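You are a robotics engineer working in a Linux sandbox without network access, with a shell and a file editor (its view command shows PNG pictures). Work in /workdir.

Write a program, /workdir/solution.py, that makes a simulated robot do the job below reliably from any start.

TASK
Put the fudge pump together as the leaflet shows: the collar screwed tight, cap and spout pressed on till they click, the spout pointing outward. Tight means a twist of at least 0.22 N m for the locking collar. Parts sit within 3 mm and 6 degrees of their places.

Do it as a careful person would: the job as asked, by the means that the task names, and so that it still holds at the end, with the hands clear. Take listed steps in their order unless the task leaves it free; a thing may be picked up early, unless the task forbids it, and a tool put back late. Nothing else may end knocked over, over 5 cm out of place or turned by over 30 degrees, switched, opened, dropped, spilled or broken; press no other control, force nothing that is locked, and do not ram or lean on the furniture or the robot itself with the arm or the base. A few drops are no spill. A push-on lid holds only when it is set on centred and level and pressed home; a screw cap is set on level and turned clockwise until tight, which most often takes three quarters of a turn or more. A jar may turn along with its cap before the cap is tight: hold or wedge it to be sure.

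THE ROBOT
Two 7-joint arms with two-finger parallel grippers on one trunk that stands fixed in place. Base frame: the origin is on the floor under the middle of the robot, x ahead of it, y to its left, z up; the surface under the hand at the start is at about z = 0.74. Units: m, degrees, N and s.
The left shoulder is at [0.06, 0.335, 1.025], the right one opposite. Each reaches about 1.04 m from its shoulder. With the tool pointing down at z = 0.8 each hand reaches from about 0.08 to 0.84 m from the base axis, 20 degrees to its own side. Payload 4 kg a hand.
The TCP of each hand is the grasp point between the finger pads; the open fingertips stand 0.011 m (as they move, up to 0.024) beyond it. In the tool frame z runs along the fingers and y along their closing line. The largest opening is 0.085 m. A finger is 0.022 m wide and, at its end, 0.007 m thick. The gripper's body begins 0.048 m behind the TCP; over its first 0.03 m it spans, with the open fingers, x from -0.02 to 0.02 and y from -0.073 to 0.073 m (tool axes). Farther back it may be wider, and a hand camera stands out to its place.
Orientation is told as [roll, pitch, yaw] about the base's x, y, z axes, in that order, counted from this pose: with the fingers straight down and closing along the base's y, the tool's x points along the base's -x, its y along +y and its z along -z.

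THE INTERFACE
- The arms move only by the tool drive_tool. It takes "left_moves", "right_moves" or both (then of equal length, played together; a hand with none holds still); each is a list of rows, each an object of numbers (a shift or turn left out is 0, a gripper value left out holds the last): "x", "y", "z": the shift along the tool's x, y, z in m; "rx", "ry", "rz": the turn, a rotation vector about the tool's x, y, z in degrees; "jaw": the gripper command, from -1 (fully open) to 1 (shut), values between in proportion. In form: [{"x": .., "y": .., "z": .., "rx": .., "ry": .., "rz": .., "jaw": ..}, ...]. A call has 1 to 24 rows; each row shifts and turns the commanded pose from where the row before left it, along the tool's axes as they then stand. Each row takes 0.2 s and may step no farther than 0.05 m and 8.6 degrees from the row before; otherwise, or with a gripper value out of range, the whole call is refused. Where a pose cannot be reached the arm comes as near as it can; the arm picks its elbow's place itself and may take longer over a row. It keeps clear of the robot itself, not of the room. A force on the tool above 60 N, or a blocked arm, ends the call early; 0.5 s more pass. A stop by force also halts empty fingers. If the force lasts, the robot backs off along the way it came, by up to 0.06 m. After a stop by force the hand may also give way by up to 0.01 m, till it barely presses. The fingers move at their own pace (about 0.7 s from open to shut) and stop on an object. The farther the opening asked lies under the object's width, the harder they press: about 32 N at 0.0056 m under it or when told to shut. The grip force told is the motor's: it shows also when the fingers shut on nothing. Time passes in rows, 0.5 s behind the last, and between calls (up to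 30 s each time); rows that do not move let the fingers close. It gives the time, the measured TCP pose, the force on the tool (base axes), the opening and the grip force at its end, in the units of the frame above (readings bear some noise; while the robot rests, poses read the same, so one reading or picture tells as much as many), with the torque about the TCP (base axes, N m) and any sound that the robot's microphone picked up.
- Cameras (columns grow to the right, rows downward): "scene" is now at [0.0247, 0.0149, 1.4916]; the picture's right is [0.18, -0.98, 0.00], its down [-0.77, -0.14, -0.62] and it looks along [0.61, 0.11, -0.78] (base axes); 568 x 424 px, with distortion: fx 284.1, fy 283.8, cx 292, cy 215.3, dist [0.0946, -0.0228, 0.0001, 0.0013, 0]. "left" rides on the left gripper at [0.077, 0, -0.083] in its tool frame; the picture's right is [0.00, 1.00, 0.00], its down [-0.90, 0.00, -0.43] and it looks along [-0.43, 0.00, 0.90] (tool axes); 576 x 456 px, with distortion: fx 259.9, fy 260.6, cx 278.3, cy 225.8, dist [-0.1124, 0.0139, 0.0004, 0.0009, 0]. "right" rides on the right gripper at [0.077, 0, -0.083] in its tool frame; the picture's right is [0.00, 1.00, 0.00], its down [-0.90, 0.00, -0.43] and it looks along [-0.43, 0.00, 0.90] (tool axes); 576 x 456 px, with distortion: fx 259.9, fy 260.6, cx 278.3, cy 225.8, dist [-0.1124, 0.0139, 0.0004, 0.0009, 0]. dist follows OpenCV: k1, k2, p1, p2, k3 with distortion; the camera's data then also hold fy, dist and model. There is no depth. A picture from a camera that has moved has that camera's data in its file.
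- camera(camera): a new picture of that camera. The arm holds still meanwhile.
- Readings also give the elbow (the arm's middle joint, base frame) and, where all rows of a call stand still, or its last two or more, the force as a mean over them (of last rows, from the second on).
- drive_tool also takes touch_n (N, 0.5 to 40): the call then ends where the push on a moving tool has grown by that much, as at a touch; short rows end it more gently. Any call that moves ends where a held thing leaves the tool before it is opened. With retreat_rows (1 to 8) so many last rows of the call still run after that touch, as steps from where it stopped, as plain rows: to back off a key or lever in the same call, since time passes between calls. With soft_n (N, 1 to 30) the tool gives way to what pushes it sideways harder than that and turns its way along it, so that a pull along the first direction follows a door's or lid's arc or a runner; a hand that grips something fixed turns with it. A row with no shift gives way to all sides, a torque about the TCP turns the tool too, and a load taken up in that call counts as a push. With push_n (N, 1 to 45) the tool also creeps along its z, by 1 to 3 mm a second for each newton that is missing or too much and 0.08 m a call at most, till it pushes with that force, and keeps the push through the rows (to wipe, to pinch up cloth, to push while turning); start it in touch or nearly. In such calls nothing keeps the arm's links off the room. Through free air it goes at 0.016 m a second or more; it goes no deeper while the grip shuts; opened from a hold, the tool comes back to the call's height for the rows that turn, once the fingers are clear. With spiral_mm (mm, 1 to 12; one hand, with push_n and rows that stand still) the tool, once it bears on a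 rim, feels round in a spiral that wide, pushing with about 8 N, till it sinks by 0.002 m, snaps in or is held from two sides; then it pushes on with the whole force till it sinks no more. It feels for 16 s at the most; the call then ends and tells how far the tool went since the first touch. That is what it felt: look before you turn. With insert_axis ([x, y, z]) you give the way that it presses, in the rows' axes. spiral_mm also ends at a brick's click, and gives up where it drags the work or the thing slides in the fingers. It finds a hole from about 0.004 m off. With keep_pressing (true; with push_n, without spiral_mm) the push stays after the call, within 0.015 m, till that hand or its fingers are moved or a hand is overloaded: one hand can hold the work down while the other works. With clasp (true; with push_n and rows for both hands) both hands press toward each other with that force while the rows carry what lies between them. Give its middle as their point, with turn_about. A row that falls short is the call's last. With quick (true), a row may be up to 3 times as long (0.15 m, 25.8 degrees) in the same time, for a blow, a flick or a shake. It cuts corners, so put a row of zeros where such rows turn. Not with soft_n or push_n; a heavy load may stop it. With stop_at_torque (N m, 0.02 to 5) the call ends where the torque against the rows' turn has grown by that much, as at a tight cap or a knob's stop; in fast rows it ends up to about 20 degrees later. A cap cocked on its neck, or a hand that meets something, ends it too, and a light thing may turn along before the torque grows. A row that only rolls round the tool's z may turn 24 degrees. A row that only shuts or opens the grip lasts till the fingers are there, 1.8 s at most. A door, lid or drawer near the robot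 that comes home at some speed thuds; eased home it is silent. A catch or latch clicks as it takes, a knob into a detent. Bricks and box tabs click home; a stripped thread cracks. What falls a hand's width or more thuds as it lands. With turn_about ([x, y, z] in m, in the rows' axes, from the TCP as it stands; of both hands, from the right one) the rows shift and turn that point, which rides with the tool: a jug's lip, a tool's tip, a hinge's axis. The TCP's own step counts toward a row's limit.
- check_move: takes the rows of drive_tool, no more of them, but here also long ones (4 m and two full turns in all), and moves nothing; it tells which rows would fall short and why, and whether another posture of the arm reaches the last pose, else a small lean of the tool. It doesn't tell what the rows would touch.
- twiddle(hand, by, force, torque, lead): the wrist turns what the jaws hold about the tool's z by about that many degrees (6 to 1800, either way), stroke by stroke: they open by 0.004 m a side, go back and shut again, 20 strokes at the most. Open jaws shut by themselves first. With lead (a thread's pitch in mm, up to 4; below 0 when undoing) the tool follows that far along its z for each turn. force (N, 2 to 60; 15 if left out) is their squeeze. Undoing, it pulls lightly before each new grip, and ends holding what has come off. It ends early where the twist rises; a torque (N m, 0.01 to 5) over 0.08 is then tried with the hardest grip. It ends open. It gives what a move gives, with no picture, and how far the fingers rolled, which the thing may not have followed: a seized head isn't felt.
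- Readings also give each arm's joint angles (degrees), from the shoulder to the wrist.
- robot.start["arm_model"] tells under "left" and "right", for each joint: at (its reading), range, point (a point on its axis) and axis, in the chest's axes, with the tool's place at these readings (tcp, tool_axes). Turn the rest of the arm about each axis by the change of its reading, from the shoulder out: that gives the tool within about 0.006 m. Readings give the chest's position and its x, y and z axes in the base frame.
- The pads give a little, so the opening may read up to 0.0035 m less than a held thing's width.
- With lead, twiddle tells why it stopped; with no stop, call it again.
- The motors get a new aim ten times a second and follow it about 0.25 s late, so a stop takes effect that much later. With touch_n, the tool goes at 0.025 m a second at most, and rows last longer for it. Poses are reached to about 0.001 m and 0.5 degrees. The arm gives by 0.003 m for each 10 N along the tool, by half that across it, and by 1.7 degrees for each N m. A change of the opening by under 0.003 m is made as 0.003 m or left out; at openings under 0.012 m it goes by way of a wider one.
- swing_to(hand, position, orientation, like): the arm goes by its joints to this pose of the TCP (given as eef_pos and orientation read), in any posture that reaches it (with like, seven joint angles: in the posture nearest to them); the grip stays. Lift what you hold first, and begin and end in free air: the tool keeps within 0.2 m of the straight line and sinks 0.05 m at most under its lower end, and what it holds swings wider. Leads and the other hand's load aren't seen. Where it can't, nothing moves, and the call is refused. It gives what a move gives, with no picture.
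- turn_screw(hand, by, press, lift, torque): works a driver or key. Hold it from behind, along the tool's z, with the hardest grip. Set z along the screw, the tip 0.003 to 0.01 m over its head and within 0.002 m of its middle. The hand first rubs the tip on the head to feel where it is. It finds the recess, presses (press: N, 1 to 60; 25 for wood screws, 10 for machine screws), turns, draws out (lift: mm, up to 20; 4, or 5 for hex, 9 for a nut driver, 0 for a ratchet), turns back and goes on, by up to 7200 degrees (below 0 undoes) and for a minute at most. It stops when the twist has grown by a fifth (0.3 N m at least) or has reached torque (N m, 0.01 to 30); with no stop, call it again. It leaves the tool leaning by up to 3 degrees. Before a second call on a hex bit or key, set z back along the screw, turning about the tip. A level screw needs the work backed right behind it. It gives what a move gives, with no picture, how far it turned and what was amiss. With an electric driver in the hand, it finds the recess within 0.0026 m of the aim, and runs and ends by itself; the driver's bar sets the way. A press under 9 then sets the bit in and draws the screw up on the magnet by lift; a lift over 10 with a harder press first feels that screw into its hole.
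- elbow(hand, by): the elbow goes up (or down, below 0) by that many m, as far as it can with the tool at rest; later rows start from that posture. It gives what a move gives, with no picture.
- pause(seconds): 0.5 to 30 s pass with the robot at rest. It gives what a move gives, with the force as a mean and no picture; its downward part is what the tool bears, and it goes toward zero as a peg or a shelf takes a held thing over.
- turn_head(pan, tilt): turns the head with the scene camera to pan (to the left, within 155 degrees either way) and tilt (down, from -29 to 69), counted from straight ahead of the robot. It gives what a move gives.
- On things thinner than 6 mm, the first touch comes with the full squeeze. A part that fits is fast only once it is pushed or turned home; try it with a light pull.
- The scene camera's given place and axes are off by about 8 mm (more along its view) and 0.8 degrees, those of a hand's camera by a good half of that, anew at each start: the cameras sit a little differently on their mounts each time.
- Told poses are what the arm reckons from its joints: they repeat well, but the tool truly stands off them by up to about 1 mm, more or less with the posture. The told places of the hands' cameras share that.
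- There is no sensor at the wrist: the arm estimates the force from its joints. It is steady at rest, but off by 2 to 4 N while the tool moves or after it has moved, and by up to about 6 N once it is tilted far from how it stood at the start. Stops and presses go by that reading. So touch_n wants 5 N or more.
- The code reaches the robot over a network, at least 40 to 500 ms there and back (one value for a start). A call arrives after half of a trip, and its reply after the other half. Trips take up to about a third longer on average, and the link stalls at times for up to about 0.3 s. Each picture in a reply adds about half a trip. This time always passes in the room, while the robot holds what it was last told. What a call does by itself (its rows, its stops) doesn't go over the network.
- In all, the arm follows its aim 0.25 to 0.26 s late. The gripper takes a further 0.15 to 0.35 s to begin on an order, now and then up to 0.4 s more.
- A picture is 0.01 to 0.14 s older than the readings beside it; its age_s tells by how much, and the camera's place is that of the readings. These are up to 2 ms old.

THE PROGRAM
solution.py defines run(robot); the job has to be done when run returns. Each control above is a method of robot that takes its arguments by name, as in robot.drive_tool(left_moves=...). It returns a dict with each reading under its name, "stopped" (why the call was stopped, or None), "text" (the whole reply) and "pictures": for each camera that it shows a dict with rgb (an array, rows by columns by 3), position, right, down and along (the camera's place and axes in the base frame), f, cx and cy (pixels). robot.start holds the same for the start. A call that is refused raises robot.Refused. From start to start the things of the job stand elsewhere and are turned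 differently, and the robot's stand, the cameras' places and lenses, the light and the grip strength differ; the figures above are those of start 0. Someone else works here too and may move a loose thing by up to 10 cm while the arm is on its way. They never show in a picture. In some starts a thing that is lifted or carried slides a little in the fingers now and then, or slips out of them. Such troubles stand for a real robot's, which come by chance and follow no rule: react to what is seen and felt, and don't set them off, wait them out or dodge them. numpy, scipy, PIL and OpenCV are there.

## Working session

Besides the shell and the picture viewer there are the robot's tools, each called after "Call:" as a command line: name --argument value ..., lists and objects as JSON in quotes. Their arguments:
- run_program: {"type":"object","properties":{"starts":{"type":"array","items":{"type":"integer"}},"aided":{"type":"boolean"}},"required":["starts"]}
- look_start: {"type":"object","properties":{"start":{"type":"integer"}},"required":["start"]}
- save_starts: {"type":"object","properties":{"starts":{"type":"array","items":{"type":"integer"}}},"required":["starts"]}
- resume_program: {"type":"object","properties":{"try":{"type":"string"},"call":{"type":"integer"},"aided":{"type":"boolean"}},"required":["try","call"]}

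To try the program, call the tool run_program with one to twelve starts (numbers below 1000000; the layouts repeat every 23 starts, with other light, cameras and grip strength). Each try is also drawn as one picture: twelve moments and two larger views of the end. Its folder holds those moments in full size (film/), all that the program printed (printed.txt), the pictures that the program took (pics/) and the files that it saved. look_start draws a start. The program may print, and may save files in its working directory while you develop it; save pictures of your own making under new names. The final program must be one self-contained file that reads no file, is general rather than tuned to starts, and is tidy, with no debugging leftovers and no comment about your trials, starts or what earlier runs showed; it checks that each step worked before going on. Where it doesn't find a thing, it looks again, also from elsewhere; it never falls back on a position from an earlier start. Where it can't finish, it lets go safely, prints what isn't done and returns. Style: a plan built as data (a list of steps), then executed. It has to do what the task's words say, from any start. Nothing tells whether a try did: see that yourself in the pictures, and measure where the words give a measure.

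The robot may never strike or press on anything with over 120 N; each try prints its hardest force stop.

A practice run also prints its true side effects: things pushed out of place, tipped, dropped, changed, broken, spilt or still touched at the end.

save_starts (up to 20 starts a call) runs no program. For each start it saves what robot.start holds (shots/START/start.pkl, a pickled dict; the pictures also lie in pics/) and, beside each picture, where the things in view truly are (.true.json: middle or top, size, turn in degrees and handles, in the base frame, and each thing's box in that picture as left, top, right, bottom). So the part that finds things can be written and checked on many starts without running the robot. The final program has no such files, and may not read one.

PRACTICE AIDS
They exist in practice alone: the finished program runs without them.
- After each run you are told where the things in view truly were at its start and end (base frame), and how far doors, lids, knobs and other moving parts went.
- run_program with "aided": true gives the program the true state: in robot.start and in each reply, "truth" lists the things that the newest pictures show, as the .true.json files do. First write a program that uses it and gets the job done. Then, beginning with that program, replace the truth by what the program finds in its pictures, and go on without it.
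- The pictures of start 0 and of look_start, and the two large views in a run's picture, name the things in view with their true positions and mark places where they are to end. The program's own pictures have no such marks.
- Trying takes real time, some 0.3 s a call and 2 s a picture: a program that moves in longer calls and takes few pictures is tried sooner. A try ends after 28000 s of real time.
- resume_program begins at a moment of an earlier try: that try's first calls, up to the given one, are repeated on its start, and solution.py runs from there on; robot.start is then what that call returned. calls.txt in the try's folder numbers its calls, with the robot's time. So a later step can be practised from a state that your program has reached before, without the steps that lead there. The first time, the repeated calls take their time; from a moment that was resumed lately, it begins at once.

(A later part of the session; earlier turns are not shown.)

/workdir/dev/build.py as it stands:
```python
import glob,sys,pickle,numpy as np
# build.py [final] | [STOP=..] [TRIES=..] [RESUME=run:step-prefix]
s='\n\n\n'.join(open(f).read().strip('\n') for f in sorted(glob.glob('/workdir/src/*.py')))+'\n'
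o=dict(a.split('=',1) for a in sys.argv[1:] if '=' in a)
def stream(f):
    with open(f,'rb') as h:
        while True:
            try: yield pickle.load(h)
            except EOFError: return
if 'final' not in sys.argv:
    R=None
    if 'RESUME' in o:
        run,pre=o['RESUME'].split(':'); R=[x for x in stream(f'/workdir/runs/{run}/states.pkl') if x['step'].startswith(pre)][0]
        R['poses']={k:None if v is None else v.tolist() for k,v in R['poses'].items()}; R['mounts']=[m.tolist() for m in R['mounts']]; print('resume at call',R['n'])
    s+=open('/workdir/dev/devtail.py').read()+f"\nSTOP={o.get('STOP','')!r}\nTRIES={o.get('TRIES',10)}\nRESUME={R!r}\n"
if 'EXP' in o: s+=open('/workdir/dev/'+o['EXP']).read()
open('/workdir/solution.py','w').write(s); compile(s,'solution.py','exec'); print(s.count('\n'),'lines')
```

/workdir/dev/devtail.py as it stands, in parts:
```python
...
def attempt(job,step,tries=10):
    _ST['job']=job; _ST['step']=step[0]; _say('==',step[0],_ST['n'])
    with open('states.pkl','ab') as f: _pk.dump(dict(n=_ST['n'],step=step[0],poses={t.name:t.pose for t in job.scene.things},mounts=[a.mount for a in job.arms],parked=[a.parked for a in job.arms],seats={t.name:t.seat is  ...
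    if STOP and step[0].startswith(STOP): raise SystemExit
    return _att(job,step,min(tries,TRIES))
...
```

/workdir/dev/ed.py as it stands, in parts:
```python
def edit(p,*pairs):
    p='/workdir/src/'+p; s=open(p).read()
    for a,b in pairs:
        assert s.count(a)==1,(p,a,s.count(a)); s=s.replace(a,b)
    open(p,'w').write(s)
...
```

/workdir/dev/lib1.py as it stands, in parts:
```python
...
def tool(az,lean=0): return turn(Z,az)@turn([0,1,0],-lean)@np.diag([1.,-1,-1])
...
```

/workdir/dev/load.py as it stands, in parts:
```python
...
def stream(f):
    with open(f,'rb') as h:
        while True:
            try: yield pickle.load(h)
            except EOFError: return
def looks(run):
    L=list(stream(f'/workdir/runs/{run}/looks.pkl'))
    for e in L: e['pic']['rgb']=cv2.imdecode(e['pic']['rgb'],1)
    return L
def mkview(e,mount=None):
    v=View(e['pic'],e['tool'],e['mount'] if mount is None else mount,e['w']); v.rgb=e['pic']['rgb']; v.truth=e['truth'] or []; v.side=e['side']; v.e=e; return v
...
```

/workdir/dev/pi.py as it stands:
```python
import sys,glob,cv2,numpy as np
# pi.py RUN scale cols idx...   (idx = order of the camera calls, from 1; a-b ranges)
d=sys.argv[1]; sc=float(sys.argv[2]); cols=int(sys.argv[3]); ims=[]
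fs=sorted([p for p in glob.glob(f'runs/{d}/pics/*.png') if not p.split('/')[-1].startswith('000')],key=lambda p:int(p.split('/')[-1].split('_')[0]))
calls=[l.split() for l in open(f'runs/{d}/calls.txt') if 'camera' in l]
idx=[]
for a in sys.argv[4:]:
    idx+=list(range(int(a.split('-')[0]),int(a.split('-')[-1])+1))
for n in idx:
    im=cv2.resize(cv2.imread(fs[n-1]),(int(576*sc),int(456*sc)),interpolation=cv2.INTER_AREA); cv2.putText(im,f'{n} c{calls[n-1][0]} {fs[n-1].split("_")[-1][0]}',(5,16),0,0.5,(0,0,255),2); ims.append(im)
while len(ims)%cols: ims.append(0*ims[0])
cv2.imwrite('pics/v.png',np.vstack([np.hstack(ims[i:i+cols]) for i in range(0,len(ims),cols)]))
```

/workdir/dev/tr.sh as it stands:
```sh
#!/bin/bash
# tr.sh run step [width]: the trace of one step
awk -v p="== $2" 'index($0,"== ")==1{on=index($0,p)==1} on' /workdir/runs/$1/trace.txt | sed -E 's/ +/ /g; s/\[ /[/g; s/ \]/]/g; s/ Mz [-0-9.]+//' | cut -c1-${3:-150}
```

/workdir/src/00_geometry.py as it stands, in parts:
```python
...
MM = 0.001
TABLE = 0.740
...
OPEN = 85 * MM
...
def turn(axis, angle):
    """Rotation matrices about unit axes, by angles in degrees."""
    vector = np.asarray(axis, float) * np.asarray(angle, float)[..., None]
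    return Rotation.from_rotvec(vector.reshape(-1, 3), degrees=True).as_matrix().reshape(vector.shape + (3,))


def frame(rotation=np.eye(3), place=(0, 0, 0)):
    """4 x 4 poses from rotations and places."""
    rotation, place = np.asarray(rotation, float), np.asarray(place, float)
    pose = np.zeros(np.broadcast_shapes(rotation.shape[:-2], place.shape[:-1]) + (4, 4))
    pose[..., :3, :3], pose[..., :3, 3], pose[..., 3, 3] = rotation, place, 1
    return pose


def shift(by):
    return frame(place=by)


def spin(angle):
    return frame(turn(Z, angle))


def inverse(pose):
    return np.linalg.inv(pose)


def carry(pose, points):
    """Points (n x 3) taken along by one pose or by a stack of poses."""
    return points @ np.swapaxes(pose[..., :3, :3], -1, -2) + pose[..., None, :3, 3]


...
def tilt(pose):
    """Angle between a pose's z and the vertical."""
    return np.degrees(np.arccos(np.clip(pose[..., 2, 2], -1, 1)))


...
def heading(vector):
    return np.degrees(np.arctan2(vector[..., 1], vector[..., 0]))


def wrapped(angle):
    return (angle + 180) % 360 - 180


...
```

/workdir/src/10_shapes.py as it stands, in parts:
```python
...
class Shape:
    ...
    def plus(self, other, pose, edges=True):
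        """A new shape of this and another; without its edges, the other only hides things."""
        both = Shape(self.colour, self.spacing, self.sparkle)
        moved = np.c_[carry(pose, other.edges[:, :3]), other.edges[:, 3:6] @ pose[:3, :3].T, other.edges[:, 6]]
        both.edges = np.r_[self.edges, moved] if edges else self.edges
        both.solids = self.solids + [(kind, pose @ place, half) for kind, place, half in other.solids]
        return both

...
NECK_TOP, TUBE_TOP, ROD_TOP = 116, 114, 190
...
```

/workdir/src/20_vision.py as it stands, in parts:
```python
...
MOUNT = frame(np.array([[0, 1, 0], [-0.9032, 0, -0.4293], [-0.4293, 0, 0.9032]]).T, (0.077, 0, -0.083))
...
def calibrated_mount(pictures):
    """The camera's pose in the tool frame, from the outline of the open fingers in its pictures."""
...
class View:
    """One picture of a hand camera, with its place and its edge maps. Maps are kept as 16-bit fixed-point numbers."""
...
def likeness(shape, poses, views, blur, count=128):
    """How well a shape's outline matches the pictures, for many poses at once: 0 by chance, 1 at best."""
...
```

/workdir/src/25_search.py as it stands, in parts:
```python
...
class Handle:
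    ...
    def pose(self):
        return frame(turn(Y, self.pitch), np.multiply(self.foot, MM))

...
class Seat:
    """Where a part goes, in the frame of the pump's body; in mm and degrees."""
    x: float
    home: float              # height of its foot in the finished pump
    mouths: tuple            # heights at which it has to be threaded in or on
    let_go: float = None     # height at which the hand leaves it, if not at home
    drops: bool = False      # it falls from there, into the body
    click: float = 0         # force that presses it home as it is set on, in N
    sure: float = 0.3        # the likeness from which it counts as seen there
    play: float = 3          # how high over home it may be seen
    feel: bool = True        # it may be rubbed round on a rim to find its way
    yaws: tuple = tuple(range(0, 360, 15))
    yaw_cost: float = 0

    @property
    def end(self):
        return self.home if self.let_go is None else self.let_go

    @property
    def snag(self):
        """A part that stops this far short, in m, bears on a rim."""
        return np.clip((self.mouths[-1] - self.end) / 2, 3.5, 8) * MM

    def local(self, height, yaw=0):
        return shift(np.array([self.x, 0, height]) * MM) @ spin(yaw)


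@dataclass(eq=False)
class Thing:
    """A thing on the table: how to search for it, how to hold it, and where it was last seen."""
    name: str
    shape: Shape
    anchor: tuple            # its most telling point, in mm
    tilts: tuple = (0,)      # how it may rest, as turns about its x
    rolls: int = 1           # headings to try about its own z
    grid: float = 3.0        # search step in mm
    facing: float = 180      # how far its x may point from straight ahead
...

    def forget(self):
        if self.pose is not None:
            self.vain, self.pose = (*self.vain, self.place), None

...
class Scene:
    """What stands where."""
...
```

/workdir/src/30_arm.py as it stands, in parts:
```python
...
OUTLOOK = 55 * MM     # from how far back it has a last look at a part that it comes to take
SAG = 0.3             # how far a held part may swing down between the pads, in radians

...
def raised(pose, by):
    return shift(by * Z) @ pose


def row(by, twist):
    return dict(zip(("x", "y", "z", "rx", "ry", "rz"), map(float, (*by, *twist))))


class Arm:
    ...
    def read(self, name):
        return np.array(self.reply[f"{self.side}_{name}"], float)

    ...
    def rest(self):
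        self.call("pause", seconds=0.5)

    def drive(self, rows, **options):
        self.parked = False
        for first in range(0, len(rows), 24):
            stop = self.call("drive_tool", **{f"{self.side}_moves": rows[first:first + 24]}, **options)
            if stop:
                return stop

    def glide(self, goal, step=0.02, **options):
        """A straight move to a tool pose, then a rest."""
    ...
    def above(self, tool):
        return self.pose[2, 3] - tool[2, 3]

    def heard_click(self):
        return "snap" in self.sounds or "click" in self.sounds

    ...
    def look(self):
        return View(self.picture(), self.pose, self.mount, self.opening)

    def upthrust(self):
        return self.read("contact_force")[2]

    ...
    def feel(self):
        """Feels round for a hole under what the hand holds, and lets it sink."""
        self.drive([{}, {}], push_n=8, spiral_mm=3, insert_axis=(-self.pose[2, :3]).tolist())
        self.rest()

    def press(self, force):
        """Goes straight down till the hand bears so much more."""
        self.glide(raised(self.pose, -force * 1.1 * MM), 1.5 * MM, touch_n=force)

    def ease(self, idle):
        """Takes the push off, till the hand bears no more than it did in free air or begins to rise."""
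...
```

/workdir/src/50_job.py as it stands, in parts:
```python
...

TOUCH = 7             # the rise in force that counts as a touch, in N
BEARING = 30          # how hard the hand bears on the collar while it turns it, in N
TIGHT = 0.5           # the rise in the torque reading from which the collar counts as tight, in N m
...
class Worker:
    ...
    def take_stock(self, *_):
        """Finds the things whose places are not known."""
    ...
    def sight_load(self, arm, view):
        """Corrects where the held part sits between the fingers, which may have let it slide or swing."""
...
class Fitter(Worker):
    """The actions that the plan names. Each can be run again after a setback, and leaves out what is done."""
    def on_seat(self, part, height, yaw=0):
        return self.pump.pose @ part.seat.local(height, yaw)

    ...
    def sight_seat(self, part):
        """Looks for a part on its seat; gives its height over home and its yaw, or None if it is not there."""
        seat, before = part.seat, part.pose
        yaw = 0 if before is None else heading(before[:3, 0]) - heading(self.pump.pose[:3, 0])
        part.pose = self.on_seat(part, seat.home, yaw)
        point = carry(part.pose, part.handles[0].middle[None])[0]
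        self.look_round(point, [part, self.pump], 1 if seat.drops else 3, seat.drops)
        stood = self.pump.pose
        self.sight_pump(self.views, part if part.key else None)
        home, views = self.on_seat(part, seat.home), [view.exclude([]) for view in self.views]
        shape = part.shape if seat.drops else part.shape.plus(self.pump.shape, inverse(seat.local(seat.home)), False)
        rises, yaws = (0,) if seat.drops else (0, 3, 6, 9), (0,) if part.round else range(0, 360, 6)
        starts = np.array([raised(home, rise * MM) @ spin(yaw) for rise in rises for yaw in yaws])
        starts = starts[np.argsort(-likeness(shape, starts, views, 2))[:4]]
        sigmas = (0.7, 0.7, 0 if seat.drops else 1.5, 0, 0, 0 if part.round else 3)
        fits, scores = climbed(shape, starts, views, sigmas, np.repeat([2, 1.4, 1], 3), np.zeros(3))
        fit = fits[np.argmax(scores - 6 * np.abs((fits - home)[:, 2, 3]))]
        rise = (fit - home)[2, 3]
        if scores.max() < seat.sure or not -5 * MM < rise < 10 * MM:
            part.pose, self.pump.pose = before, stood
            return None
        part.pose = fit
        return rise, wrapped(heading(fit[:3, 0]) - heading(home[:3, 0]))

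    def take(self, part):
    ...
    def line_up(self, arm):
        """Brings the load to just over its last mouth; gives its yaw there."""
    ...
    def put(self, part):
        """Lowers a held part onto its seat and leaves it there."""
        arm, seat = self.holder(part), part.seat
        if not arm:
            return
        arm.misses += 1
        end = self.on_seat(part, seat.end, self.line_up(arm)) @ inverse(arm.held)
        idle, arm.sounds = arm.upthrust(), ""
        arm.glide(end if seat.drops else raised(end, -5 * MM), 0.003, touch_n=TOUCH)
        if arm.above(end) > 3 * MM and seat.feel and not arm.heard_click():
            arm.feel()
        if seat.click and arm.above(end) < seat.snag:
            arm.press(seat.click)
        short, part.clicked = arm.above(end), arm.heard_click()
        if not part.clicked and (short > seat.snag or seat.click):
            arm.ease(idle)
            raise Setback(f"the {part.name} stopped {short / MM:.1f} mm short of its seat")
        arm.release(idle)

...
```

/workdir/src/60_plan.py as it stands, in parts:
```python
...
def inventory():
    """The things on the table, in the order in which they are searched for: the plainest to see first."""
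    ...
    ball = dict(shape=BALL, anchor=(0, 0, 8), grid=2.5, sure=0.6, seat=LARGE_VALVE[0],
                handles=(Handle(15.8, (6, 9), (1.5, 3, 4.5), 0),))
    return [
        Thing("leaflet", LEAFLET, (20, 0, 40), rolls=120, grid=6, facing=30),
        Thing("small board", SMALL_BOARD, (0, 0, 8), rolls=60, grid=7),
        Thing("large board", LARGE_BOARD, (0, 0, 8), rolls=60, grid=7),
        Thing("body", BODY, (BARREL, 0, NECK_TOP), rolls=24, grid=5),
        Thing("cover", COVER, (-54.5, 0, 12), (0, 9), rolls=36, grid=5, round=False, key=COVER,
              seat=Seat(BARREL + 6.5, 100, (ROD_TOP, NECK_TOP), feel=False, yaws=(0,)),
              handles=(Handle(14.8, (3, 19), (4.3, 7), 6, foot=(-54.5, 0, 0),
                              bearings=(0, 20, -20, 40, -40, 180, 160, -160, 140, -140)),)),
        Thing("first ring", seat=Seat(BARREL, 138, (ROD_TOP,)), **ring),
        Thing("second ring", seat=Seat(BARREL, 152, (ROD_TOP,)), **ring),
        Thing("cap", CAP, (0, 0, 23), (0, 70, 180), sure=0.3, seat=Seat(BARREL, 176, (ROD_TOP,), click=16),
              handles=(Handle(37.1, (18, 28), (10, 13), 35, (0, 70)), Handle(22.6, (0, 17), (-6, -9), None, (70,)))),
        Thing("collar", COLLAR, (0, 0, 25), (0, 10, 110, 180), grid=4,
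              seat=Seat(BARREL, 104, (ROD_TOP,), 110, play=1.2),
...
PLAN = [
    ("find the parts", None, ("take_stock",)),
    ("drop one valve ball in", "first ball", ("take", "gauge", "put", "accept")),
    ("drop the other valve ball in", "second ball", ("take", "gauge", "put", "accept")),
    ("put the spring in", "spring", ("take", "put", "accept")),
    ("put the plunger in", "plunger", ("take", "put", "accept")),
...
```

```bash
cd /workdir && cat runs/040_start4013/printed.txt | sed -E 's/ +/ /g' | head -18
```

```text
circle (0, 0) hand [ 0.3 -0.6 107.2] F [1.1 0. 0.2] lean 13.2 swing 0.1 true 0.856 0 [0.65, -0.062] -90.0 pump [649.9 -61.6] -89.7
circle (1.6, 0) hand [ 1.2 -0. 107.8] F [-0.1 0.4 0.5] lean 13.8 swing -0.8 true 0.857 0 [0.65, -0.062] -90.0 pump [650.3 -61.4] -89.8
circle (-1.6, 0) hand [ -1.4 -0.3 108.4] F [-1.1 -1.1 2.9] lean 13.7 swing -3.4 true 0.861 4 [0.65, -0.062] -90.0 pump [650. -61.8] -90.0
circle (0, 1.6) hand [ 0.4 1.6 108.2] F [-2.8 0.2 0.3] lean 14.5 swing -0.2 true 0.857 0 [0.65, -0.062] -90.0 pump [649.8 -61.7] -89.7
circle (0, -1.6) hand [ 0.2 -1.5 108.2] F [-0.7 -0.6 -0.2] lean 14.7 swing 1.1 true 0.856 0 [0.65, -0.062] -90.0 pump [650. -61.8] -89.8
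circle (1.4, 1.4) hand [ 1.1 0.9 110. ] F [-0.6 1.9 2.3] lean 15.7 swing -0.0 true 0.859 1 [0.65, -0.062] -90.0 pump [650. -61.9] -90.0
circle (-1.4, -1.4) hand [ -1.3 -1. 109.2] F [0.8 0.8 0.9] lean 16.2 swing -3.6 true 0.861 4 [0.65, -0.062] -90.0 pump [650. -61.8] -90.1
circle (1.4, -1.4) hand [ 1.2 -1.3 108.1] F [0.6 0.6 1.4] lean 17.1 swing -0.3 true 0.856 1 [0.65, -0.062] -90.0 pump [650.3 -61.8] -89.7
circle (-1.4, 1.4) hand [ -0.7 1.1 107.8] F [-1. -0.2 0.6] lean 17.5 swing 0.3 true 0.856 1 [0.65, -0.062] -90.0 pump [650.1 -61.9] -89.8
rose (0, 0) hand [ -0.2 -0.4 108.5] F [-0.7 3.7 3.6] lean 18.2 swing -3.2 true 0.86 5 [0.65, -0.062] -90.0 pump [650.4 -62. ] -90.0
rose (1.6, 0) hand [ 0.1 0.2 111.3] F [-2.8 -0.8 5.9] lean 17.8 swing -13.6 true 0.873 15 [0.65, -0.062] -90.0 pump [650. -61.8] -89.8
rose (-1.6, 0) hand [ -1.3 0.2 109.2] F [-0.1 -4.2 3.1] lean 5.5 swing -5.3 true 0.863 6 [0.65, -0.062] -90.0 pump [650.2 -61.7] -90.0
rose (0, 1.6) hand [ -1.8 3.6 109. ] F [-1.1 4.6 4.8] lean 6.7 swing -8.5 true 0.865 9 [0.65, -0.062] -90.0 pump [650.2 -61.5] -89.7
rose (0, -1.6) hand [ -0.1 -1. 107.1] F [-0.5 -1.5 1.8] lean 0.5 swing -0.1 true 0.856 1 [0.65, -0.062] -90.0 pump [650.5 -61.3] -89.8
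rose (1.4, 1.4) hand [ -0.1 1.1 111. ] F [-1.4 1.2 7.4] lean 1.0 swing -13.8 true 0.873 15 [0.65, -0.062] -90.0 pump [650.5 -61.3] -89.8
rose (-1.4, -1.4) hand [ -1.1 -2.3 109.4] F [ 1.2 -4. 4.3] lean 13.3 swing -2.1 true 0.86 3 [0.65, -0.062] -90.0 pump [650.4 -61.5] -89.9
rose (1.4, -1.4) hand [ 0.3 -1.2 107.5] F [ 0.9 -0.4 -0.3] lean 18.5 swing 3.7 true 0.852 3 [0.651, -0.061] -89.0 pump [650.6 -60.1] -89.2
rose (-1.4, 1.4) hand [ -2.1 1.2 109.2] F [0.6 0.1 1.2] lean 22.7 swing -8.8 true 0.866 10 [0.651, -0.061] -89.0 pump [650.8 -60.7] -89.1
```

```bash
cd /workdir && sed -n 135,295p src/25_search.py; cat dev/ed.py; grep -n "def tilt" -A4 src/00_geometry.py;  grep -n "def frame" -A10 src/00_geometry.py
```

```text
        pixels = view.lens.pixels(carry(inverse(view.pose), points))
        found = view.at(view.evidence(thing.shape.colour, thing.grid ** 2 / 2), pixels)
        level[:] = np.where(found[:, 3] > 0, found[:, 2] / view.ONE, np.nan)
    levels, counts = np.sort(levels, 0), np.isfinite(levels).sum(0)
    return np.where(counts >= min(2, len(views)), levels[np.maximum(counts - 1, 0) // 3, np.arange(len(points))], 0)


def distinct(poses, scores, pivot, count, apart):
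    """The best poses, no two of them alike."""
    order = np.argsort(-scores)
    marks = carry(poses[order], np.array([pivot, pivot + 0.02 * Z])).reshape(len(order), -1)
    chosen, left = [], np.ones(len(order), bool)
    while left.any() and len(chosen) < count:
        chosen.append(np.argmax(left))
        left &= np.linalg.norm(marks - marks[chosen[-1]], axis=1) > apart
    return poses[order[chosen]]


def climbed(shape, poses, views, sigmas, blurs, pivot, axes=np.eye(3), stiffness=0.0):
    """Each pose moved uphill in likeness by ever finer random steps, and its likeness there."""
    random, drift = np.random.default_rng(0), np.zeros((len(poses), 1, 6))
    scales = np.r_[np.multiply(sigmas[:3], MM), np.radians(sigmas[3:])][:, None] * np.kron(np.eye(2), axes.T)
    for size, blur in zip(np.geomspace(1, 0.15, len(blurs)), blurs):
        steps = random.normal(size=(40, 6)) * size
        trials = drift + np.r_[steps, -steps]
        scores = likeness(shape, nudged(poses[:, None], trials @ scales, pivot).reshape(-1, 4, 4), views, blur, 64)
        losses = stiffness * (trials ** 2).sum(2) - scores.reshape(len(poses), -1)
        drift = np.take_along_axis(trials, np.argsort(losses, 1)[:, :8, None], 1).mean(1, keepdims=True)
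    poses = nudged(poses, drift[:, 0] @ scales, pivot)
    return poses, likeness(shape, poses, views, blurs[-1])


def searched(thing, views, area, floor):
    """Likely poses of a thing resting in the area (low and high corner) or as it last did, and their likeness."""
    places = np.stack(np.meshgrid(*[np.arange(a, b, thing.grid * MM) for a, b in zip(*area)]), -1).reshape(-1, 2)
    places, rests = np.c_[places, floor(places)], thing.rests()
    heights = carry(rests, thing.pivot[None])[:, 0, 2].round(2)
    shape, pivot, blur = thing.shape, thing.pivot, 0.7 * thing.grid

    def best_of(poses):
        poses = poses[np.argsort(-likeness(shape, poses, views, blur, 32))[:3000]]
        return distinct(poses, likeness(shape, poses, views, blur), pivot, 12, 3 * thing.grid * MM)

    poses = []
    for height in np.unique(heights):
        hints, these = presence(thing, places + height * Z, views), rests[heights == height]
        seeds = np.argsort(-hints)[:min(6000, 120000 // len(these), (hints > 0.01).sum())]
        if len(seeds):
            poses.append(best_of((shift(places[seeds])[:, None] @ these).reshape(-1, 4, 4)))
    if not poses:
        return np.zeros((0, 4, 4)), np.zeros(0)
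    poses = best_of(np.concatenate(poses))
    if thing.pose is not None and carry(thing.pose, shape.skin)[:, 2].min() > TABLE - 3 * MM:
        poses = np.r_[poses, thing.pose[None]]
    swing = min(2 * np.degrees(thing.grid * MM / np.linalg.norm(shape.skin - pivot, axis=1).max()), 12)
    step, tipping, blurs = 0.8 * thing.grid, swing * any(thing.tilts), np.repeat([blur, blur, 1.4, 1.0], 3)
    flat, flat_scores = climbed(shape, poses, views, (step, step, 0, 0, 0, swing), blurs, pivot)
    free, free_scores = climbed(shape, poses, views, (step, step, step, tipping, tipping, swing), blurs, pivot)
    lowest = carry(free, shape.skin)[..., 2].min(1)
    afloat = np.maximum(TABLE - 2 * MM - lowest, 0) + np.maximum(lowest - floor(free[:, :2, 3]) - 1.5 * BOARD, 0)
    return np.r_[flat, free], np.r_[flat_scores * np.where(square(flat), 1.1, 1), free_scores - 20 * afloat]


def unspun(old, new, pivot):
    """The pose nearest to the old one that has the new one's axis and place."""
    rotation = aligned(old[:3, 2], new[:3, 2]) @ old[:3, :3]
    return frame(rotation, carry(new, pivot[None])[0] - rotation @ pivot)


class Scene:
    """What stands where."""
    AHEAD = np.array([(0.33, -0.55), (0.92, 0.62)])     # the corners of where to search while the pump is not found,
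    AROUND = np.array([(-0.39, -0.62), (0.27, 0.62)])   # and after that, counted from the pump

    def __init__(self, things):
        self.named = {thing.name: thing for thing in things}
        self.pump = self.named["body"]
        self.things = list(things)

    def known(self, skip=()):
        return [thing for thing in self.things if thing.pose is not None and thing not in skip]

    def floor(self, places, skip=()):
        """Height of the table, of a board, or of the pump's foot or cover at places."""
        heights = np.full(len(places), TABLE)
        for thing, level in product(self.known(skip), (TABLE + BOARD, TABLE + 103 * MM)):
            if thing.shape.colour == "teal" or thing is self.pump:
                under = carry(inverse(thing.pose), np.c_[places, np.full(len(places), level - 1.5 * MM)])
                inside = thing.shape.distance(under) < 0
                heights[inside] = np.maximum(heights[inside], level)
        return heights

    def clearance(self, spheres, skip=()):
        """The least gap between each set of spheres and the table, the trunk or a thing; exact up to 30 mm."""
        centres, radii = spheres.reshape(-1, 4)[:, :3], spheres.reshape(-1, 4)[:, 3]
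        gaps = np.minimum(centres[:, 2] - TABLE, np.hypot(centres[:, 0], centres[:, 1]) - 0.16) - radii
        for thing in self.known(skip):
            skin, near = carry(thing.pose, thing.shape.skin), np.arange(len(gaps))
            for k in (2, 1, 0):
                beyond = np.abs(centres[near, k] - (skin[:, k].min() + skin[:, k].max()) / 2) - np.ptp(skin[:, k]) / 2
                near = near[beyond < radii[near] + 0.03]
            distances = thing.shape.distance(carry(inverse(thing.pose), centres[near]))
            gaps[near] = np.minimum(gaps[near], distances - radii[near])
        return gaps.reshape(spheres.shape[:-1]).min(-1)

    def room(self, tools, spheres, skip=()):
        """The clearance of spheres that ride with the tool, at each of its poses."""
        chunks = np.array_split(tools.reshape(-1, 4, 4), tools.size // 6400 + 1)
        gaps = [self.clearance(placed(chunk, spheres), skip) for chunk in chunks]
        return np.concatenate(gaps).reshape(tools.shape[:-2])

    def only(self, views, thing, *more):
        """The views, with all other things masked but the boards; for a lost thing, nothing as low as those."""
        others = [other for other in self.known([thing, *more]) if other.shape.colour != "teal"]
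        return [view.exclude(others, TABLE + 1.5 * BOARD * bool(thing.vain)) for view in views]

    def overlap(self, thing, pose):
        """How deep a thing would cut into another at that pose; the boards' studs fit into all but a ball."""
        skin, depths = np.maximum(carry(pose, thing.shape.skin), (-1, -1, TABLE + BOARD / 2)), [0]
        for other in self.known([thing]):
            solids = 1 if other.shape.colour == "teal" and thing.shape is not BALL else None
            depths.append(-other.shape.distance(carry(inverse(other.pose), skin), solids).min())
        return max(depths)

    def find(self, thing, views, nearby=False):
        """Searches the table, or only around the thing's last place; tells whether it was found."""
        areas = [self.AHEAD if self.pump.pose is None else self.AROUND + self.pump.pose[:2, 3]]
        if nearby:
            areas = np.clip(thing.place[:2] + np.multiply.outer((0.02, 0.14), [(-1, -1), (1, 1)]), *areas[0])
        masked, floor = self.only(views, thing), lambda places: self.floor(places, [thing])
        poses, scores = map(np.concatenate, zip(*[searched(thing, masked, area, floor) for area in areas]))
        scores = scores - [60 * max(self.overlap(thing, pose) - 1.5 * MM, 0) for pose in poses]
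        poses, scores = poses[scores >= thing.sure], scores[scores >= thing.sure]
        if len(poses):
            for place in thing.vain:
                scores -= 0.15 * (np.linalg.norm(carry(poses, thing.pivot[None])[:, 0] - place, axis=1) < 0.015)
            thing.pose = poses[scores.argmax()]
            self.refit(thing, views)
        return bool(len(poses))

    def refit(self, thing, views):
        """Corrects a thing's pose by a few millimetres."""
        views, pose, sigmas = self.only(views, thing), thing.pose, (2, 2, 1.5, 3, 3, 3)
        if square(pose):
            blurs, sigmas = np.repeat([3, 1.4, 1], 3), FLAT_SIGMAS
            pose = climbed(thing.shape, pose[None], views, (4, 4, 0, 0, 0, 4), blurs, thing.pivot)[0][0]
        thing.pose = refined(thing.shape, pose, views, sigmas, thing.pivot)

    def gone(self, thing, views):
        """Whether the views show the thing's place, and not the thing."""
        views = [view for view in self.only(views, thing) if view.shows(carry(thing.pose, thing.shape.skin)) > 0.7]
        return bool(views) and likeness(thing.shape, thing.pose[None], views, 2.5)[0] < 0.4 * thing.sure

    def update(self, views, skip=()):
        """Follows whatever has been moved; tells whether anything was."""
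        places = {thing: thing.place for thing in self.known(skip) if self.gone(thing, views)}
        for thing in places:
            self.find(thing, views, nearby=True)
        return any(np.linalg.norm(thing.place - place) > 6 * MM for thing, place in places.items())
def edit(p,*pairs):
    p='/workdir/src/'+p; s=open(p).read()
    for a,b in pairs:
        assert s.count(a)==1,(p,a,s.count(a)); s=s.replace(a,b)
    open(p,'w').write(s)
def between(p,a,b,new):
    p='/workdir/src/'+p; s=open(p).read(); i=s.index(a); j=s.index(b,i) if b else len(s); open(p,'w').write(s[:i]+new+s[j:])
59:def tilt(pose):
60-    """Angle between a pose's z and the vertical."""
61-    return np.degrees(np.arccos(np.clip(pose[..., 2, 2], -1, 1)))
62-
63-
30:def frame(rotation=np.eye(3), place=(0, 0, 0)):
31-    """4 x 4 poses from rotations and places."""
32-    rotation, place = np.asarray(rotation, float), np.asarray(place, float)
33-    pose = np.zeros(np.broadcast_shapes(rotation.shape[:-2], place.shape[:-1]) + (4, 4))
34-    pose[..., :3, :3], pose[..., :3, 3], pose[..., 3, 3] = rotation, place, 1
35-    return pose
36-
37-
38-def shift(by):
39-    return frame(place=by)
40-
```

```bash
cd /workdir && python - <<'EOF'
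exec(open('dev/ed.py').read())
edit('25_search.py',
('''    feel: bool = True        # it may be rubbed round on a rim to find its way
''','''    tips: bool = False       # it is held so far off its middle that a rim tips it, and does not stop the hand
'''),
('''        return shift(np.array([self.x, 0, height]) * MM) @ spin(yaw)
''','''        return shift(np.array([self.x, 0, height]) * MM) @ spin(yaw)

    def perches(self):
        """Poses, counted from home, in which the part may sit: there, higher up, or askew on the last rim."""
        poses = shift(np.outer((0,) if self.drops else (0, 3, 6, 9), Z) * MM)
        if self.tips:
            rim = (self.mouths[-1] - self.home) * MM * Z
            askew = [frame(turn(turn(Z, way) @ X, angle), rim * (1 - angle / 40))
                     for way, angle in product(range(0, 360, 45), (7, 14))]
            poses = np.r_[poses, [shift(rim)], askew]
        return poses
'''),
('''    def forget(self):
''','''    def proud(self, pose):
        """How much higher it stands than it would at a pose, where that is most."""
        return (carry(self.pose, self.shape.skin) - carry(pose, self.shape.skin))[:, 2].max()

    def forget(self):
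'''))
edit('30_arm.py',
('''    def press(self, force):
''','''    def stir(self, tool, depth, turns=6):
        """Sinks from a tool pose in small circles, so that what the hand holds slips over a rim."""
        shares = np.linspace(0, 1, 8 * turns)
        radii = np.minimum(turns * np.minimum(shares, 1 - shares), 1) * 1.5 * MM
        way = tool[:3, 3] + turn(Z, 360 * turns * shares) @ X * radii[:, None] - np.outer(shares, depth * Z)
        shifts = np.diff(way, axis=0, prepend=[self.pose[:3, 3]]) @ self.pose[:3, :3]
        self.drive([row(by, np.zeros(3)) for by in shifts], touch_n=TOUCH + 5)
        self.rest()

    def press(self, force):
'''),
('''SAG = 0.3 ''','''TOUCH = 7             # the rise in force that counts as a touch, in N
SAG = 0.3 '''))
edit('50_job.py',
('''TOUCH = 7             # the rise in force that counts as a touch, in N
''',''),
('''        rises, yaws = (0,) if seat.drops else (0, 3, 6, 9), (0,) if part.round else range(0, 360, 6)
        starts = np.array([raised(home, rise * MM) @ spin(yaw) for rise in rises for yaw in yaws])
        starts = starts[np.argsort(-likeness(shape, starts, views, 2))[:4]]
        sigmas = (0.7, 0.7, 0 if seat.drops else 1.5, 0, 0, 0 if part.round else 3)
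        fits, scores = climbed(shape, starts, views, sigmas, np.repeat([2, 1.4, 1], 3), np.zeros(3))
        fit = fits[np.argmax(scores - 6 * np.abs((fits - home)[:, 2, 3]))]
        rise = (fit - home)[2, 3]
        if scores.max() < seat.sure or not -5 * MM < rise < 10 * MM:
            part.pose, self.pump.pose = before, stood
            return None
        part.pose = fit
        return rise, wrapped(heading(fit[:3, 0]) - heading(home[:3, 0]))
''','''        starts = (home @ seat.perches()[:, None] @ spin(np.arange(0, 1 if part.round else 360, 6))).reshape(-1, 4, 4)
        starts = starts[np.argsort(-likeness(shape, starts, views, 2))[:4 + 8 * seat.tips]]
        aside, tipping = (2, 2.5) if seat.tips else (0.7, 0)
        sigmas = (aside, aside, 0 if seat.drops else 1.5, tipping, tipping, 0 if part.round else 3)
        fits, scores = climbed(shape, starts, views, sigmas, np.repeat([2, 1.4, 1], 3), np.zeros(3))
        part.pose = fits[np.argmax(scores - 6 * np.abs((fits - home)[:, 2, 3]))]
        rise = part.proud(home)
        if rise > 10 * MM:
            self.pump.pose = stood
        if scores.max() < seat.sure or rise < -5 * MM or rise > 10 * MM and not seat.tips:
            part.pose, self.pump.pose = before, stood
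            return None
        return rise, wrapped(heading(part.pose[:3, 0]) - heading(home[:3, 0]))
'''),
('''        end = self.on_seat(part, seat.end, self.line_up(arm)) @ inverse(arm.held)
        idle, arm.sounds = arm.upthrust(), ""
        arm.glide(end if seat.drops else raised(end, -5 * MM), 0.003, touch_n=TOUCH)
        if arm.above(end) > 3 * MM and seat.feel and not arm.heard_click():
            arm.feel()
        if seat.click and arm.above(end) < seat.snag:
            arm.press(seat.click)
        short, part.clicked = arm.above(end), arm.heard_click()
''','''        seated = self.on_seat(part, seat.end, self.line_up(arm))
        end, idle, arm.sounds = seated @ inverse(arm.held), arm.upthrust(), ""
        if seat.tips:
            arm.stir(self.on_seat(part, seat.mouths[-1] + 1) @ shift(0.5 * MM * X) @ inverse(arm.held), 7 * MM)
        arm.glide(end if seat.drops else raised(end, -5 * MM), 0.003, touch_n=TOUCH)
        if arm.above(end) > 3 * MM and not seat.tips and not arm.heard_click():
            arm.feel()
        if seat.click and arm.above(end) < seat.snag:
            arm.press(seat.click)
        short, part.clicked = arm.above(end), arm.heard_click()
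        if seat.tips:
            arm.ease(idle)
            self.sight_load(arm, arm.look())
            short = part.proud(seated)
'''))
edit('60_plan.py',('(ROD_TOP, NECK_TOP), feel=False, yaws=(0,))','(ROD_TOP, NECK_TOP), play=6, tips=True, yaws=(0,))'))
EOF
cat > dev/s1.py <<'EOF'
exec(open('/workdir/dev/load.py').read())
import json,re
def pics(run):
    fs=sorted([p for p in glob.glob(f'/workdir/runs/{run}/pics/*.png') if not p.split('/')[-1].startswith('000')],key=lambda p:int(p.split('/')[-1].split('_')[0]))
    def get(i):
        p=json.load(open(fs[i-1][:-4]+'.json')); p['rgb']=cv2.imread(fs[i-1])[...,::-1].copy(); p['side']=fs[i-1].split('_')[-1][:-4]; return p
    return get
class F(Fitter):
    def __init__(s): s.scene=Scene(inventory()); s.pump=s.scene.pump
    def look_round(s,*a): pass
_cl=climbed
def climbed(*a,**k):
    global LAST
    LAST=r=_cl(*a,**k); return r
def test(V,xy,label):
    f=F(); f.views=V; f.pump.pose=frame(turn(Z,-90),(*xy,TABLE)); pl=f.scene.named['plunger']; f.pump.shape=f.pump.shape.plus(pl.shape,pl.seat.local(72))
    c=f.scene.named['cover']; t=time.time()
    try: r=f.sight_seat(c)
    except Setback as e: r=str(e)
    print(label,r if not isinstance(r,tuple) else 'rise %.1f yaw %.1f'%(r[0]*1000,r[1]),None if c.pose is None else (carry(c.pose,np.array([[0,0,.0095]]))[0]*1000,'tilt %.1f'%tilt(c.pose)),'scores',np.sort(LAST[1])[::-1][:3],'pump',f.pump.pose[:2,3]*1000,'%.1fs'%(time.time()-t))
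    return c
if __name__=='__main__':
  for run,sets in (('038_start5009',[(54,55,56),(57,58,59),(60,61,62)]),('038_start5011',[(47,48,49)])):
    get=pics(run); M={h:calibrated_mount([get(i) for i in r]) for h,r in(('left',range(1,7)),('right',range(7,13)))}
    for idx in sets:
        V=[View(p,frame(np.c_[p['right'],p['down'],p['along']],p['position'])@inverse(MOUNT),M[p['side']],OPEN) for p in map(get,idx)]
        test(V,(.65,-.062),run)
  for run in sorted(glob.glob('/workdir/runs/036*')):
    L=[e for e in stream(run+'/looks.pkl') if e['step'].startswith('put the cover')][-3:]
    if not L: continue
    for e in L: e['pic']['rgb']=cv2.imdecode(e['pic']['rgb'],1)
    test([mkview(e) for e in L],L[0]['poses']['body'][:2,3],run[-4:])
EOF
OMP_NUM_THREADS=1 python dev/s1.py
```

```text
038_start5009 rise 39.0 yaw 0.3 (array([649.1 , -48.97, 861.57]), 'tilt 22.0') scores [0.6  0.59 0.59] pump [650. -62.] 0.4s
038_start5009 rise 40.0 yaw -0.3 (array([648.7 , -49.25, 862.18]), 'tilt 22.3') scores [0.6  0.59 0.58] pump [650. -62.] 0.4s
038_start5009 rise 37.3 yaw 0.4 (array([648.74, -49.72, 860.38]), 'tilt 21.5') scores [0.58 0.57 0.56] pump [650. -62.] 0.4s
038_start5011 rise 30.9 yaw 0.7 (array([650.73, -54.27, 859.23]), 'tilt 16.9') scores [0.56 0.56 0.56] pump [650. -62.] 0.4s
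4013 rise 0.7 yaw 0.7 (array([650.29, -55.73, 849.28]), 'tilt 0.5') scores [0.65 0.65 0.65] pump [649.74 -61.46] 0.4s
4014 rise 0.2 yaw -0.2 (array([650.04,  -5.9 , 849.48]), 'tilt 0.1') scores [0.63 0.63 0.63] pump [650.13 -11.66] 0.4s
4015 rise 0.3 yaw 0.3 (array([651.11,  44.09, 849.7 ]), 'tilt 0.3') scores [0.63 0.63 0.63] pump [650.7   38.18] 0.4s
4016 rise 0.4 yaw 0.8 (array([650.75,  93.6 , 849.26]), 'tilt 0.4') scores [0.67 0.67 0.67] pump [650.25  88.23] 0.4s
4017 rise 0.5 yaw 0.9 (array([700.76,  43.65, 849.54]), 'tilt 0.5') scores [0.64 0.64 0.64] pump [700.1   38.18] 0.4s
4018 rise 0.3 yaw 0.2 (array([650.76,  43.64, 850.01]), 'tilt 0.1') scores [0.64 0.64 0.64] pump [650.78  37.85] 0.4s
4019 rise 1.5 yaw -1.5 (array([649.3 ,  93.46, 849.66]), 'tilt 1.2') scores [0.6  0.6  0.59] pump [650.26  87.8 ] 0.4s
4020 rise 0.4 yaw -0.5 (array([649.49, -55.65, 849.64]), 'tilt 0.3') scores [0.66 0.66 0.66] pump [649.57 -61.56] 0.4s
4021 rise 0.6 yaw 0.3 (array([650.35,  43.81, 849.48]), 'tilt 0.4') scores [0.57 0.57 0.57] pump [650.21  37.97] 0.4s
4022 rise 0.2 yaw 0.8 (array([650.92, -55.75, 848.68]), 'tilt 0.4') scores [0.64 0.64 0.64] pump [650.62 -61.08] 0.4s
4024 rise 0.3 yaw -0.6 (array([650.02,  -5.68, 849.34]), 'tilt 0.4') scores [0.62 0.62 0.62] pump [650.27 -11.47] 0.4s
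```

```bash
cd /workdir && cat > dev/e3.py <<'EOF'

def run(robot):
    job=Fitter(robot,inventory()); _ST['job']=job
    for n in ('first ball','second ball','spring','plunger'): job.scene.things.remove(job.scene.named[n])
    pl=job.scene.named['plunger']; job.pump.shape=job.pump.shape.plus(pl.shape,pl.seat.local(72)); job.pump.pose=frame(turn(Z,-90),(.65,-.062,TABLE))
    c=job.scene.named['cover']; c.pose=job.on_seat(c,105)
    job.scene.update=lambda *a:False
    job.take_stock(); del job.scene.update
    print(attempt(job,PLAN[6],4))
EOF
python dev/build.py EXP=e3.py && python dev/lint.py | tail -1
```

```text
1984 lines
long [1889, 1890, 1891, 1893, 1901, 1905, 1908, 1910, 1912, 1923, 1933, 1934, 1935, 1938, 1942, 1969, 1980]
```

Call:
resume_program --try "038_start5011" --call 408

```text
start 5011: the program ran to its end; ended at 838 s after 156 calls; force stops 0; side effects: none; picture: runs/041_start5011/film.png
truly, at the start (base frame, m): large valve ball middle [0.698, -0.199, 0.757], turned 165.0 degrees; pump spring middle [0.689, 0.084, 0.765], turned 14.0 degrees; pump plunger middle [0.552, -0.018, 0.799], turned -169.0 degrees; pump cover middle [0.544, 0.288, 0.763], turned -11.0 degrees; portion ring middle [0.538, -0.093, 0.747], turned 28.0 degrees; portion ring middle [0.697, -0.354, 0.755], turned -68.0 degrees; small valve ball middle [0.676, -0.455, 0.747], turned -155.0 degrees; locking collar middle [0.52, -0.453, 0.757], turned -94.0 degrees; plunger cap middle [0.765, -0.009, 0.757], turned 18.0 degrees; pump spout middle [0.613, -0.256, 0.755], turned 164.0 degrees; small drying board middle [0.703, -0.309, 0.772], turned -87.0 degrees; large drying board middle [0.543, 0.192, 0.751], turned -79.0 degrees; pump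 body middle [0.65, -0.062, 0.798], turned -90.0 degrees
truly, at the end (base frame, m): pump plunger middle [0.65, -0.05, 0.871], turned 100.0 degrees; pump cover middle [0.65, -0.056, 0.849], turned -90.0 degrees; portion ring middle [0.538, -0.093, 0.747], turned 28.0 degrees; portion ring middle [0.697, -0.354, 0.755], turned -68.0 degrees; small valve ball middle [0.65, -0.096, 0.841], turned 142.0 degrees; locking collar middle [0.52, -0.453, 0.757], turned -94.0 degrees; plunger cap middle [0.765, -0.009, 0.757], turned 18.0 degrees; pump spout middle [0.613, -0.256, 0.755], turned 164.0 degrees; pump body middle [0.65, -0.062, 0.798], turned -90.0 degrees; large drying board middle [0.543, 0.192, 0.751], turned -79.0 degrees; fudge pump leaflet middle [0.922, -0.074, 0.873], turned -86.0 degrees; small drying board middle [0.703, -0.309, 0.772], turned -87.0 degrees
True
```

```bash
cd /workdir && dev/tr.sh 041_start5011 "put the cover" 140 | grep -v "swing\|picture"; python dev/pi.py 038_start5008 0.4 7 $(( $(grep -c camera runs/038_start5008/calls.txt) - 48 ))-$(grep -c camera runs/038_start5008/calls.txt)
```

```text
== put the cover on 54
 gone spout 
 searched spout 3v 0.04 score 0.00 None 0.0s
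 searched spout 3v 0.28 score 0.19 at [625.1 -297.3 761.2] 0.5s
 sight_seat cover score 0.60 dz 31.8 yaw 0.7 at [650.1 -55. 850.2] 
 picking cover aside=False left cost 1.7 swivel 0 w 14.8 lean 12 bearing -89 1.4s
 73 t730 l drive 1 jaw [360.1 468.9 1020.5] F [0.5 -1.6 2.] w 26.9 
 refit cover at [650.2 -54.7 850.6] 
 83 t745 l drive 2 {'touch_n': 10} [649. 21.7 882.7] F [-1.9 -0.5 2.2] w 26.9 
 85 t747 l drive 1 {'touch_n': 10} [648.4 20.8 883.9] F [-1.3 -1. 1.6] w 26.9 
 87 t749 l drive 1 {'touch_n': 10} [648.9 21.7 883.4] F [-2.4 -1.8 1.6] w 26.9 
 89 t751 l drive 1 {'touch_n': 10} [648.7 20.8 884.] F [-1.8 -0.9 2.2] w 26.9 
 91 t754 l drive 6 {'touch_n': 8} [649.7 9.3 861.7] F [-0.5 -0.9 2.4] w 26.9 
 93 t757 l drive 1 jaw [649.7 9.5 861.9] F [-0.7 -0.6 2.4] w 14.9 
 95 t761 l drive 12 [648.7 8.7 971.3] F [-1.4 -0.3 -0.6] w 14.9 
 sight_load cover at [650.4 -3.5 978.5] like 0.49 held [50.5 -0.5 42.9] 12.7 
 103 t770 l drive 4 [650.7 2.1 969.2] F [-0.3 -0.1 0.3] w 14.9 
 sight_load cover at [650.2 -57. 938.3] like 0.49 held [50.7 -0.4 43.] 12.9 
 107 t774 l drive 1 [650. 2.4 965.1] F [-1.7 -1.4 -0.1] w 14.9 
 109 t776 l drive 1 [649.7 2.2 963.6] F [-0.7 0. 0.8] w 14.9 
 111 t778 l drive 1 [649.9 2.8 964.7] F [-1.1 -0.1 0.4] w 14.9 
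 113 t780 l drive 1 [649.9 2.4 964.5] F [-2.3 -0.6 0.1] w 14.9 
 115 t782 l drive 4 [650.2 3.1 895.1] F [-1.9 -0.1 -1.] w 14.9 
 117 t784 l drive 1 [649.9 2.1 896.2] F [-0.8 -0.8 -0.7] w 14.9 
 119 t786 l drive 1 [649.1 2.6 894.7] F [-0.2 -0.7 0.4] w 14.9 
 121 t788 l drive 1 [650.3 3.2 894.5] F [-1.3 -0.6 -0.6] w 14.9 
 sight_load cover at [650.4 -56.1 863.6] like 0.59 held [50.7 -0.4 43.8] 14.0 
 125 t791 l drive 1 [650.5 2.9 890.6] F [-0.8 0.6 0.6] w 14.9 
 127 t793 l drive 1 [649.5 3.4 889.5] F [-2.5 -0.4 -1.7] w 14.9 
 129 t795 l drive 1 [650. 2.7 889.3] F [-1.7 -1.7 0.8] w 14.9 
 131 t802 l drive 24 {'touch_n': 12} [651. 1.9 883.9] F [-2.2 2. 0.5] w 14.9 
 132 t807 l drive 24 {'touch_n': 12} [650.1 2.3 880.5] F [-1.2 -0.5 0.1] w 14.9 
 134 t810 l drive 5 {'touch_n': 7} [650.2 2.7 870.3] F [-1.3 0. 1.4] w 14.9 stopped in row 5 (left): TOUCH 
 above 0.1 
 above 0.1 
 sight_load cover at [650. -57. 840.2] like 0.42 held [50.3 -0.2 43.9] 14.3 
 138 t814 l drive 1 jaw [650.3 2.5 870.1] F [-0.9 -1.2 3.3] w 27.1 
 140 t817 l drive 5 [651. 14.3 913.9] F [0.4 -0.3 0.2] w 27.1 
 145 t827 l drive 1 jaw [569.6 -36.6 895.] F [-2.2 0. 1.4] w 85.2 
 sight_seat cover score 0.61 dz 0.7 yaw 0.3 at [650.3 -56.6 840.2] 
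```

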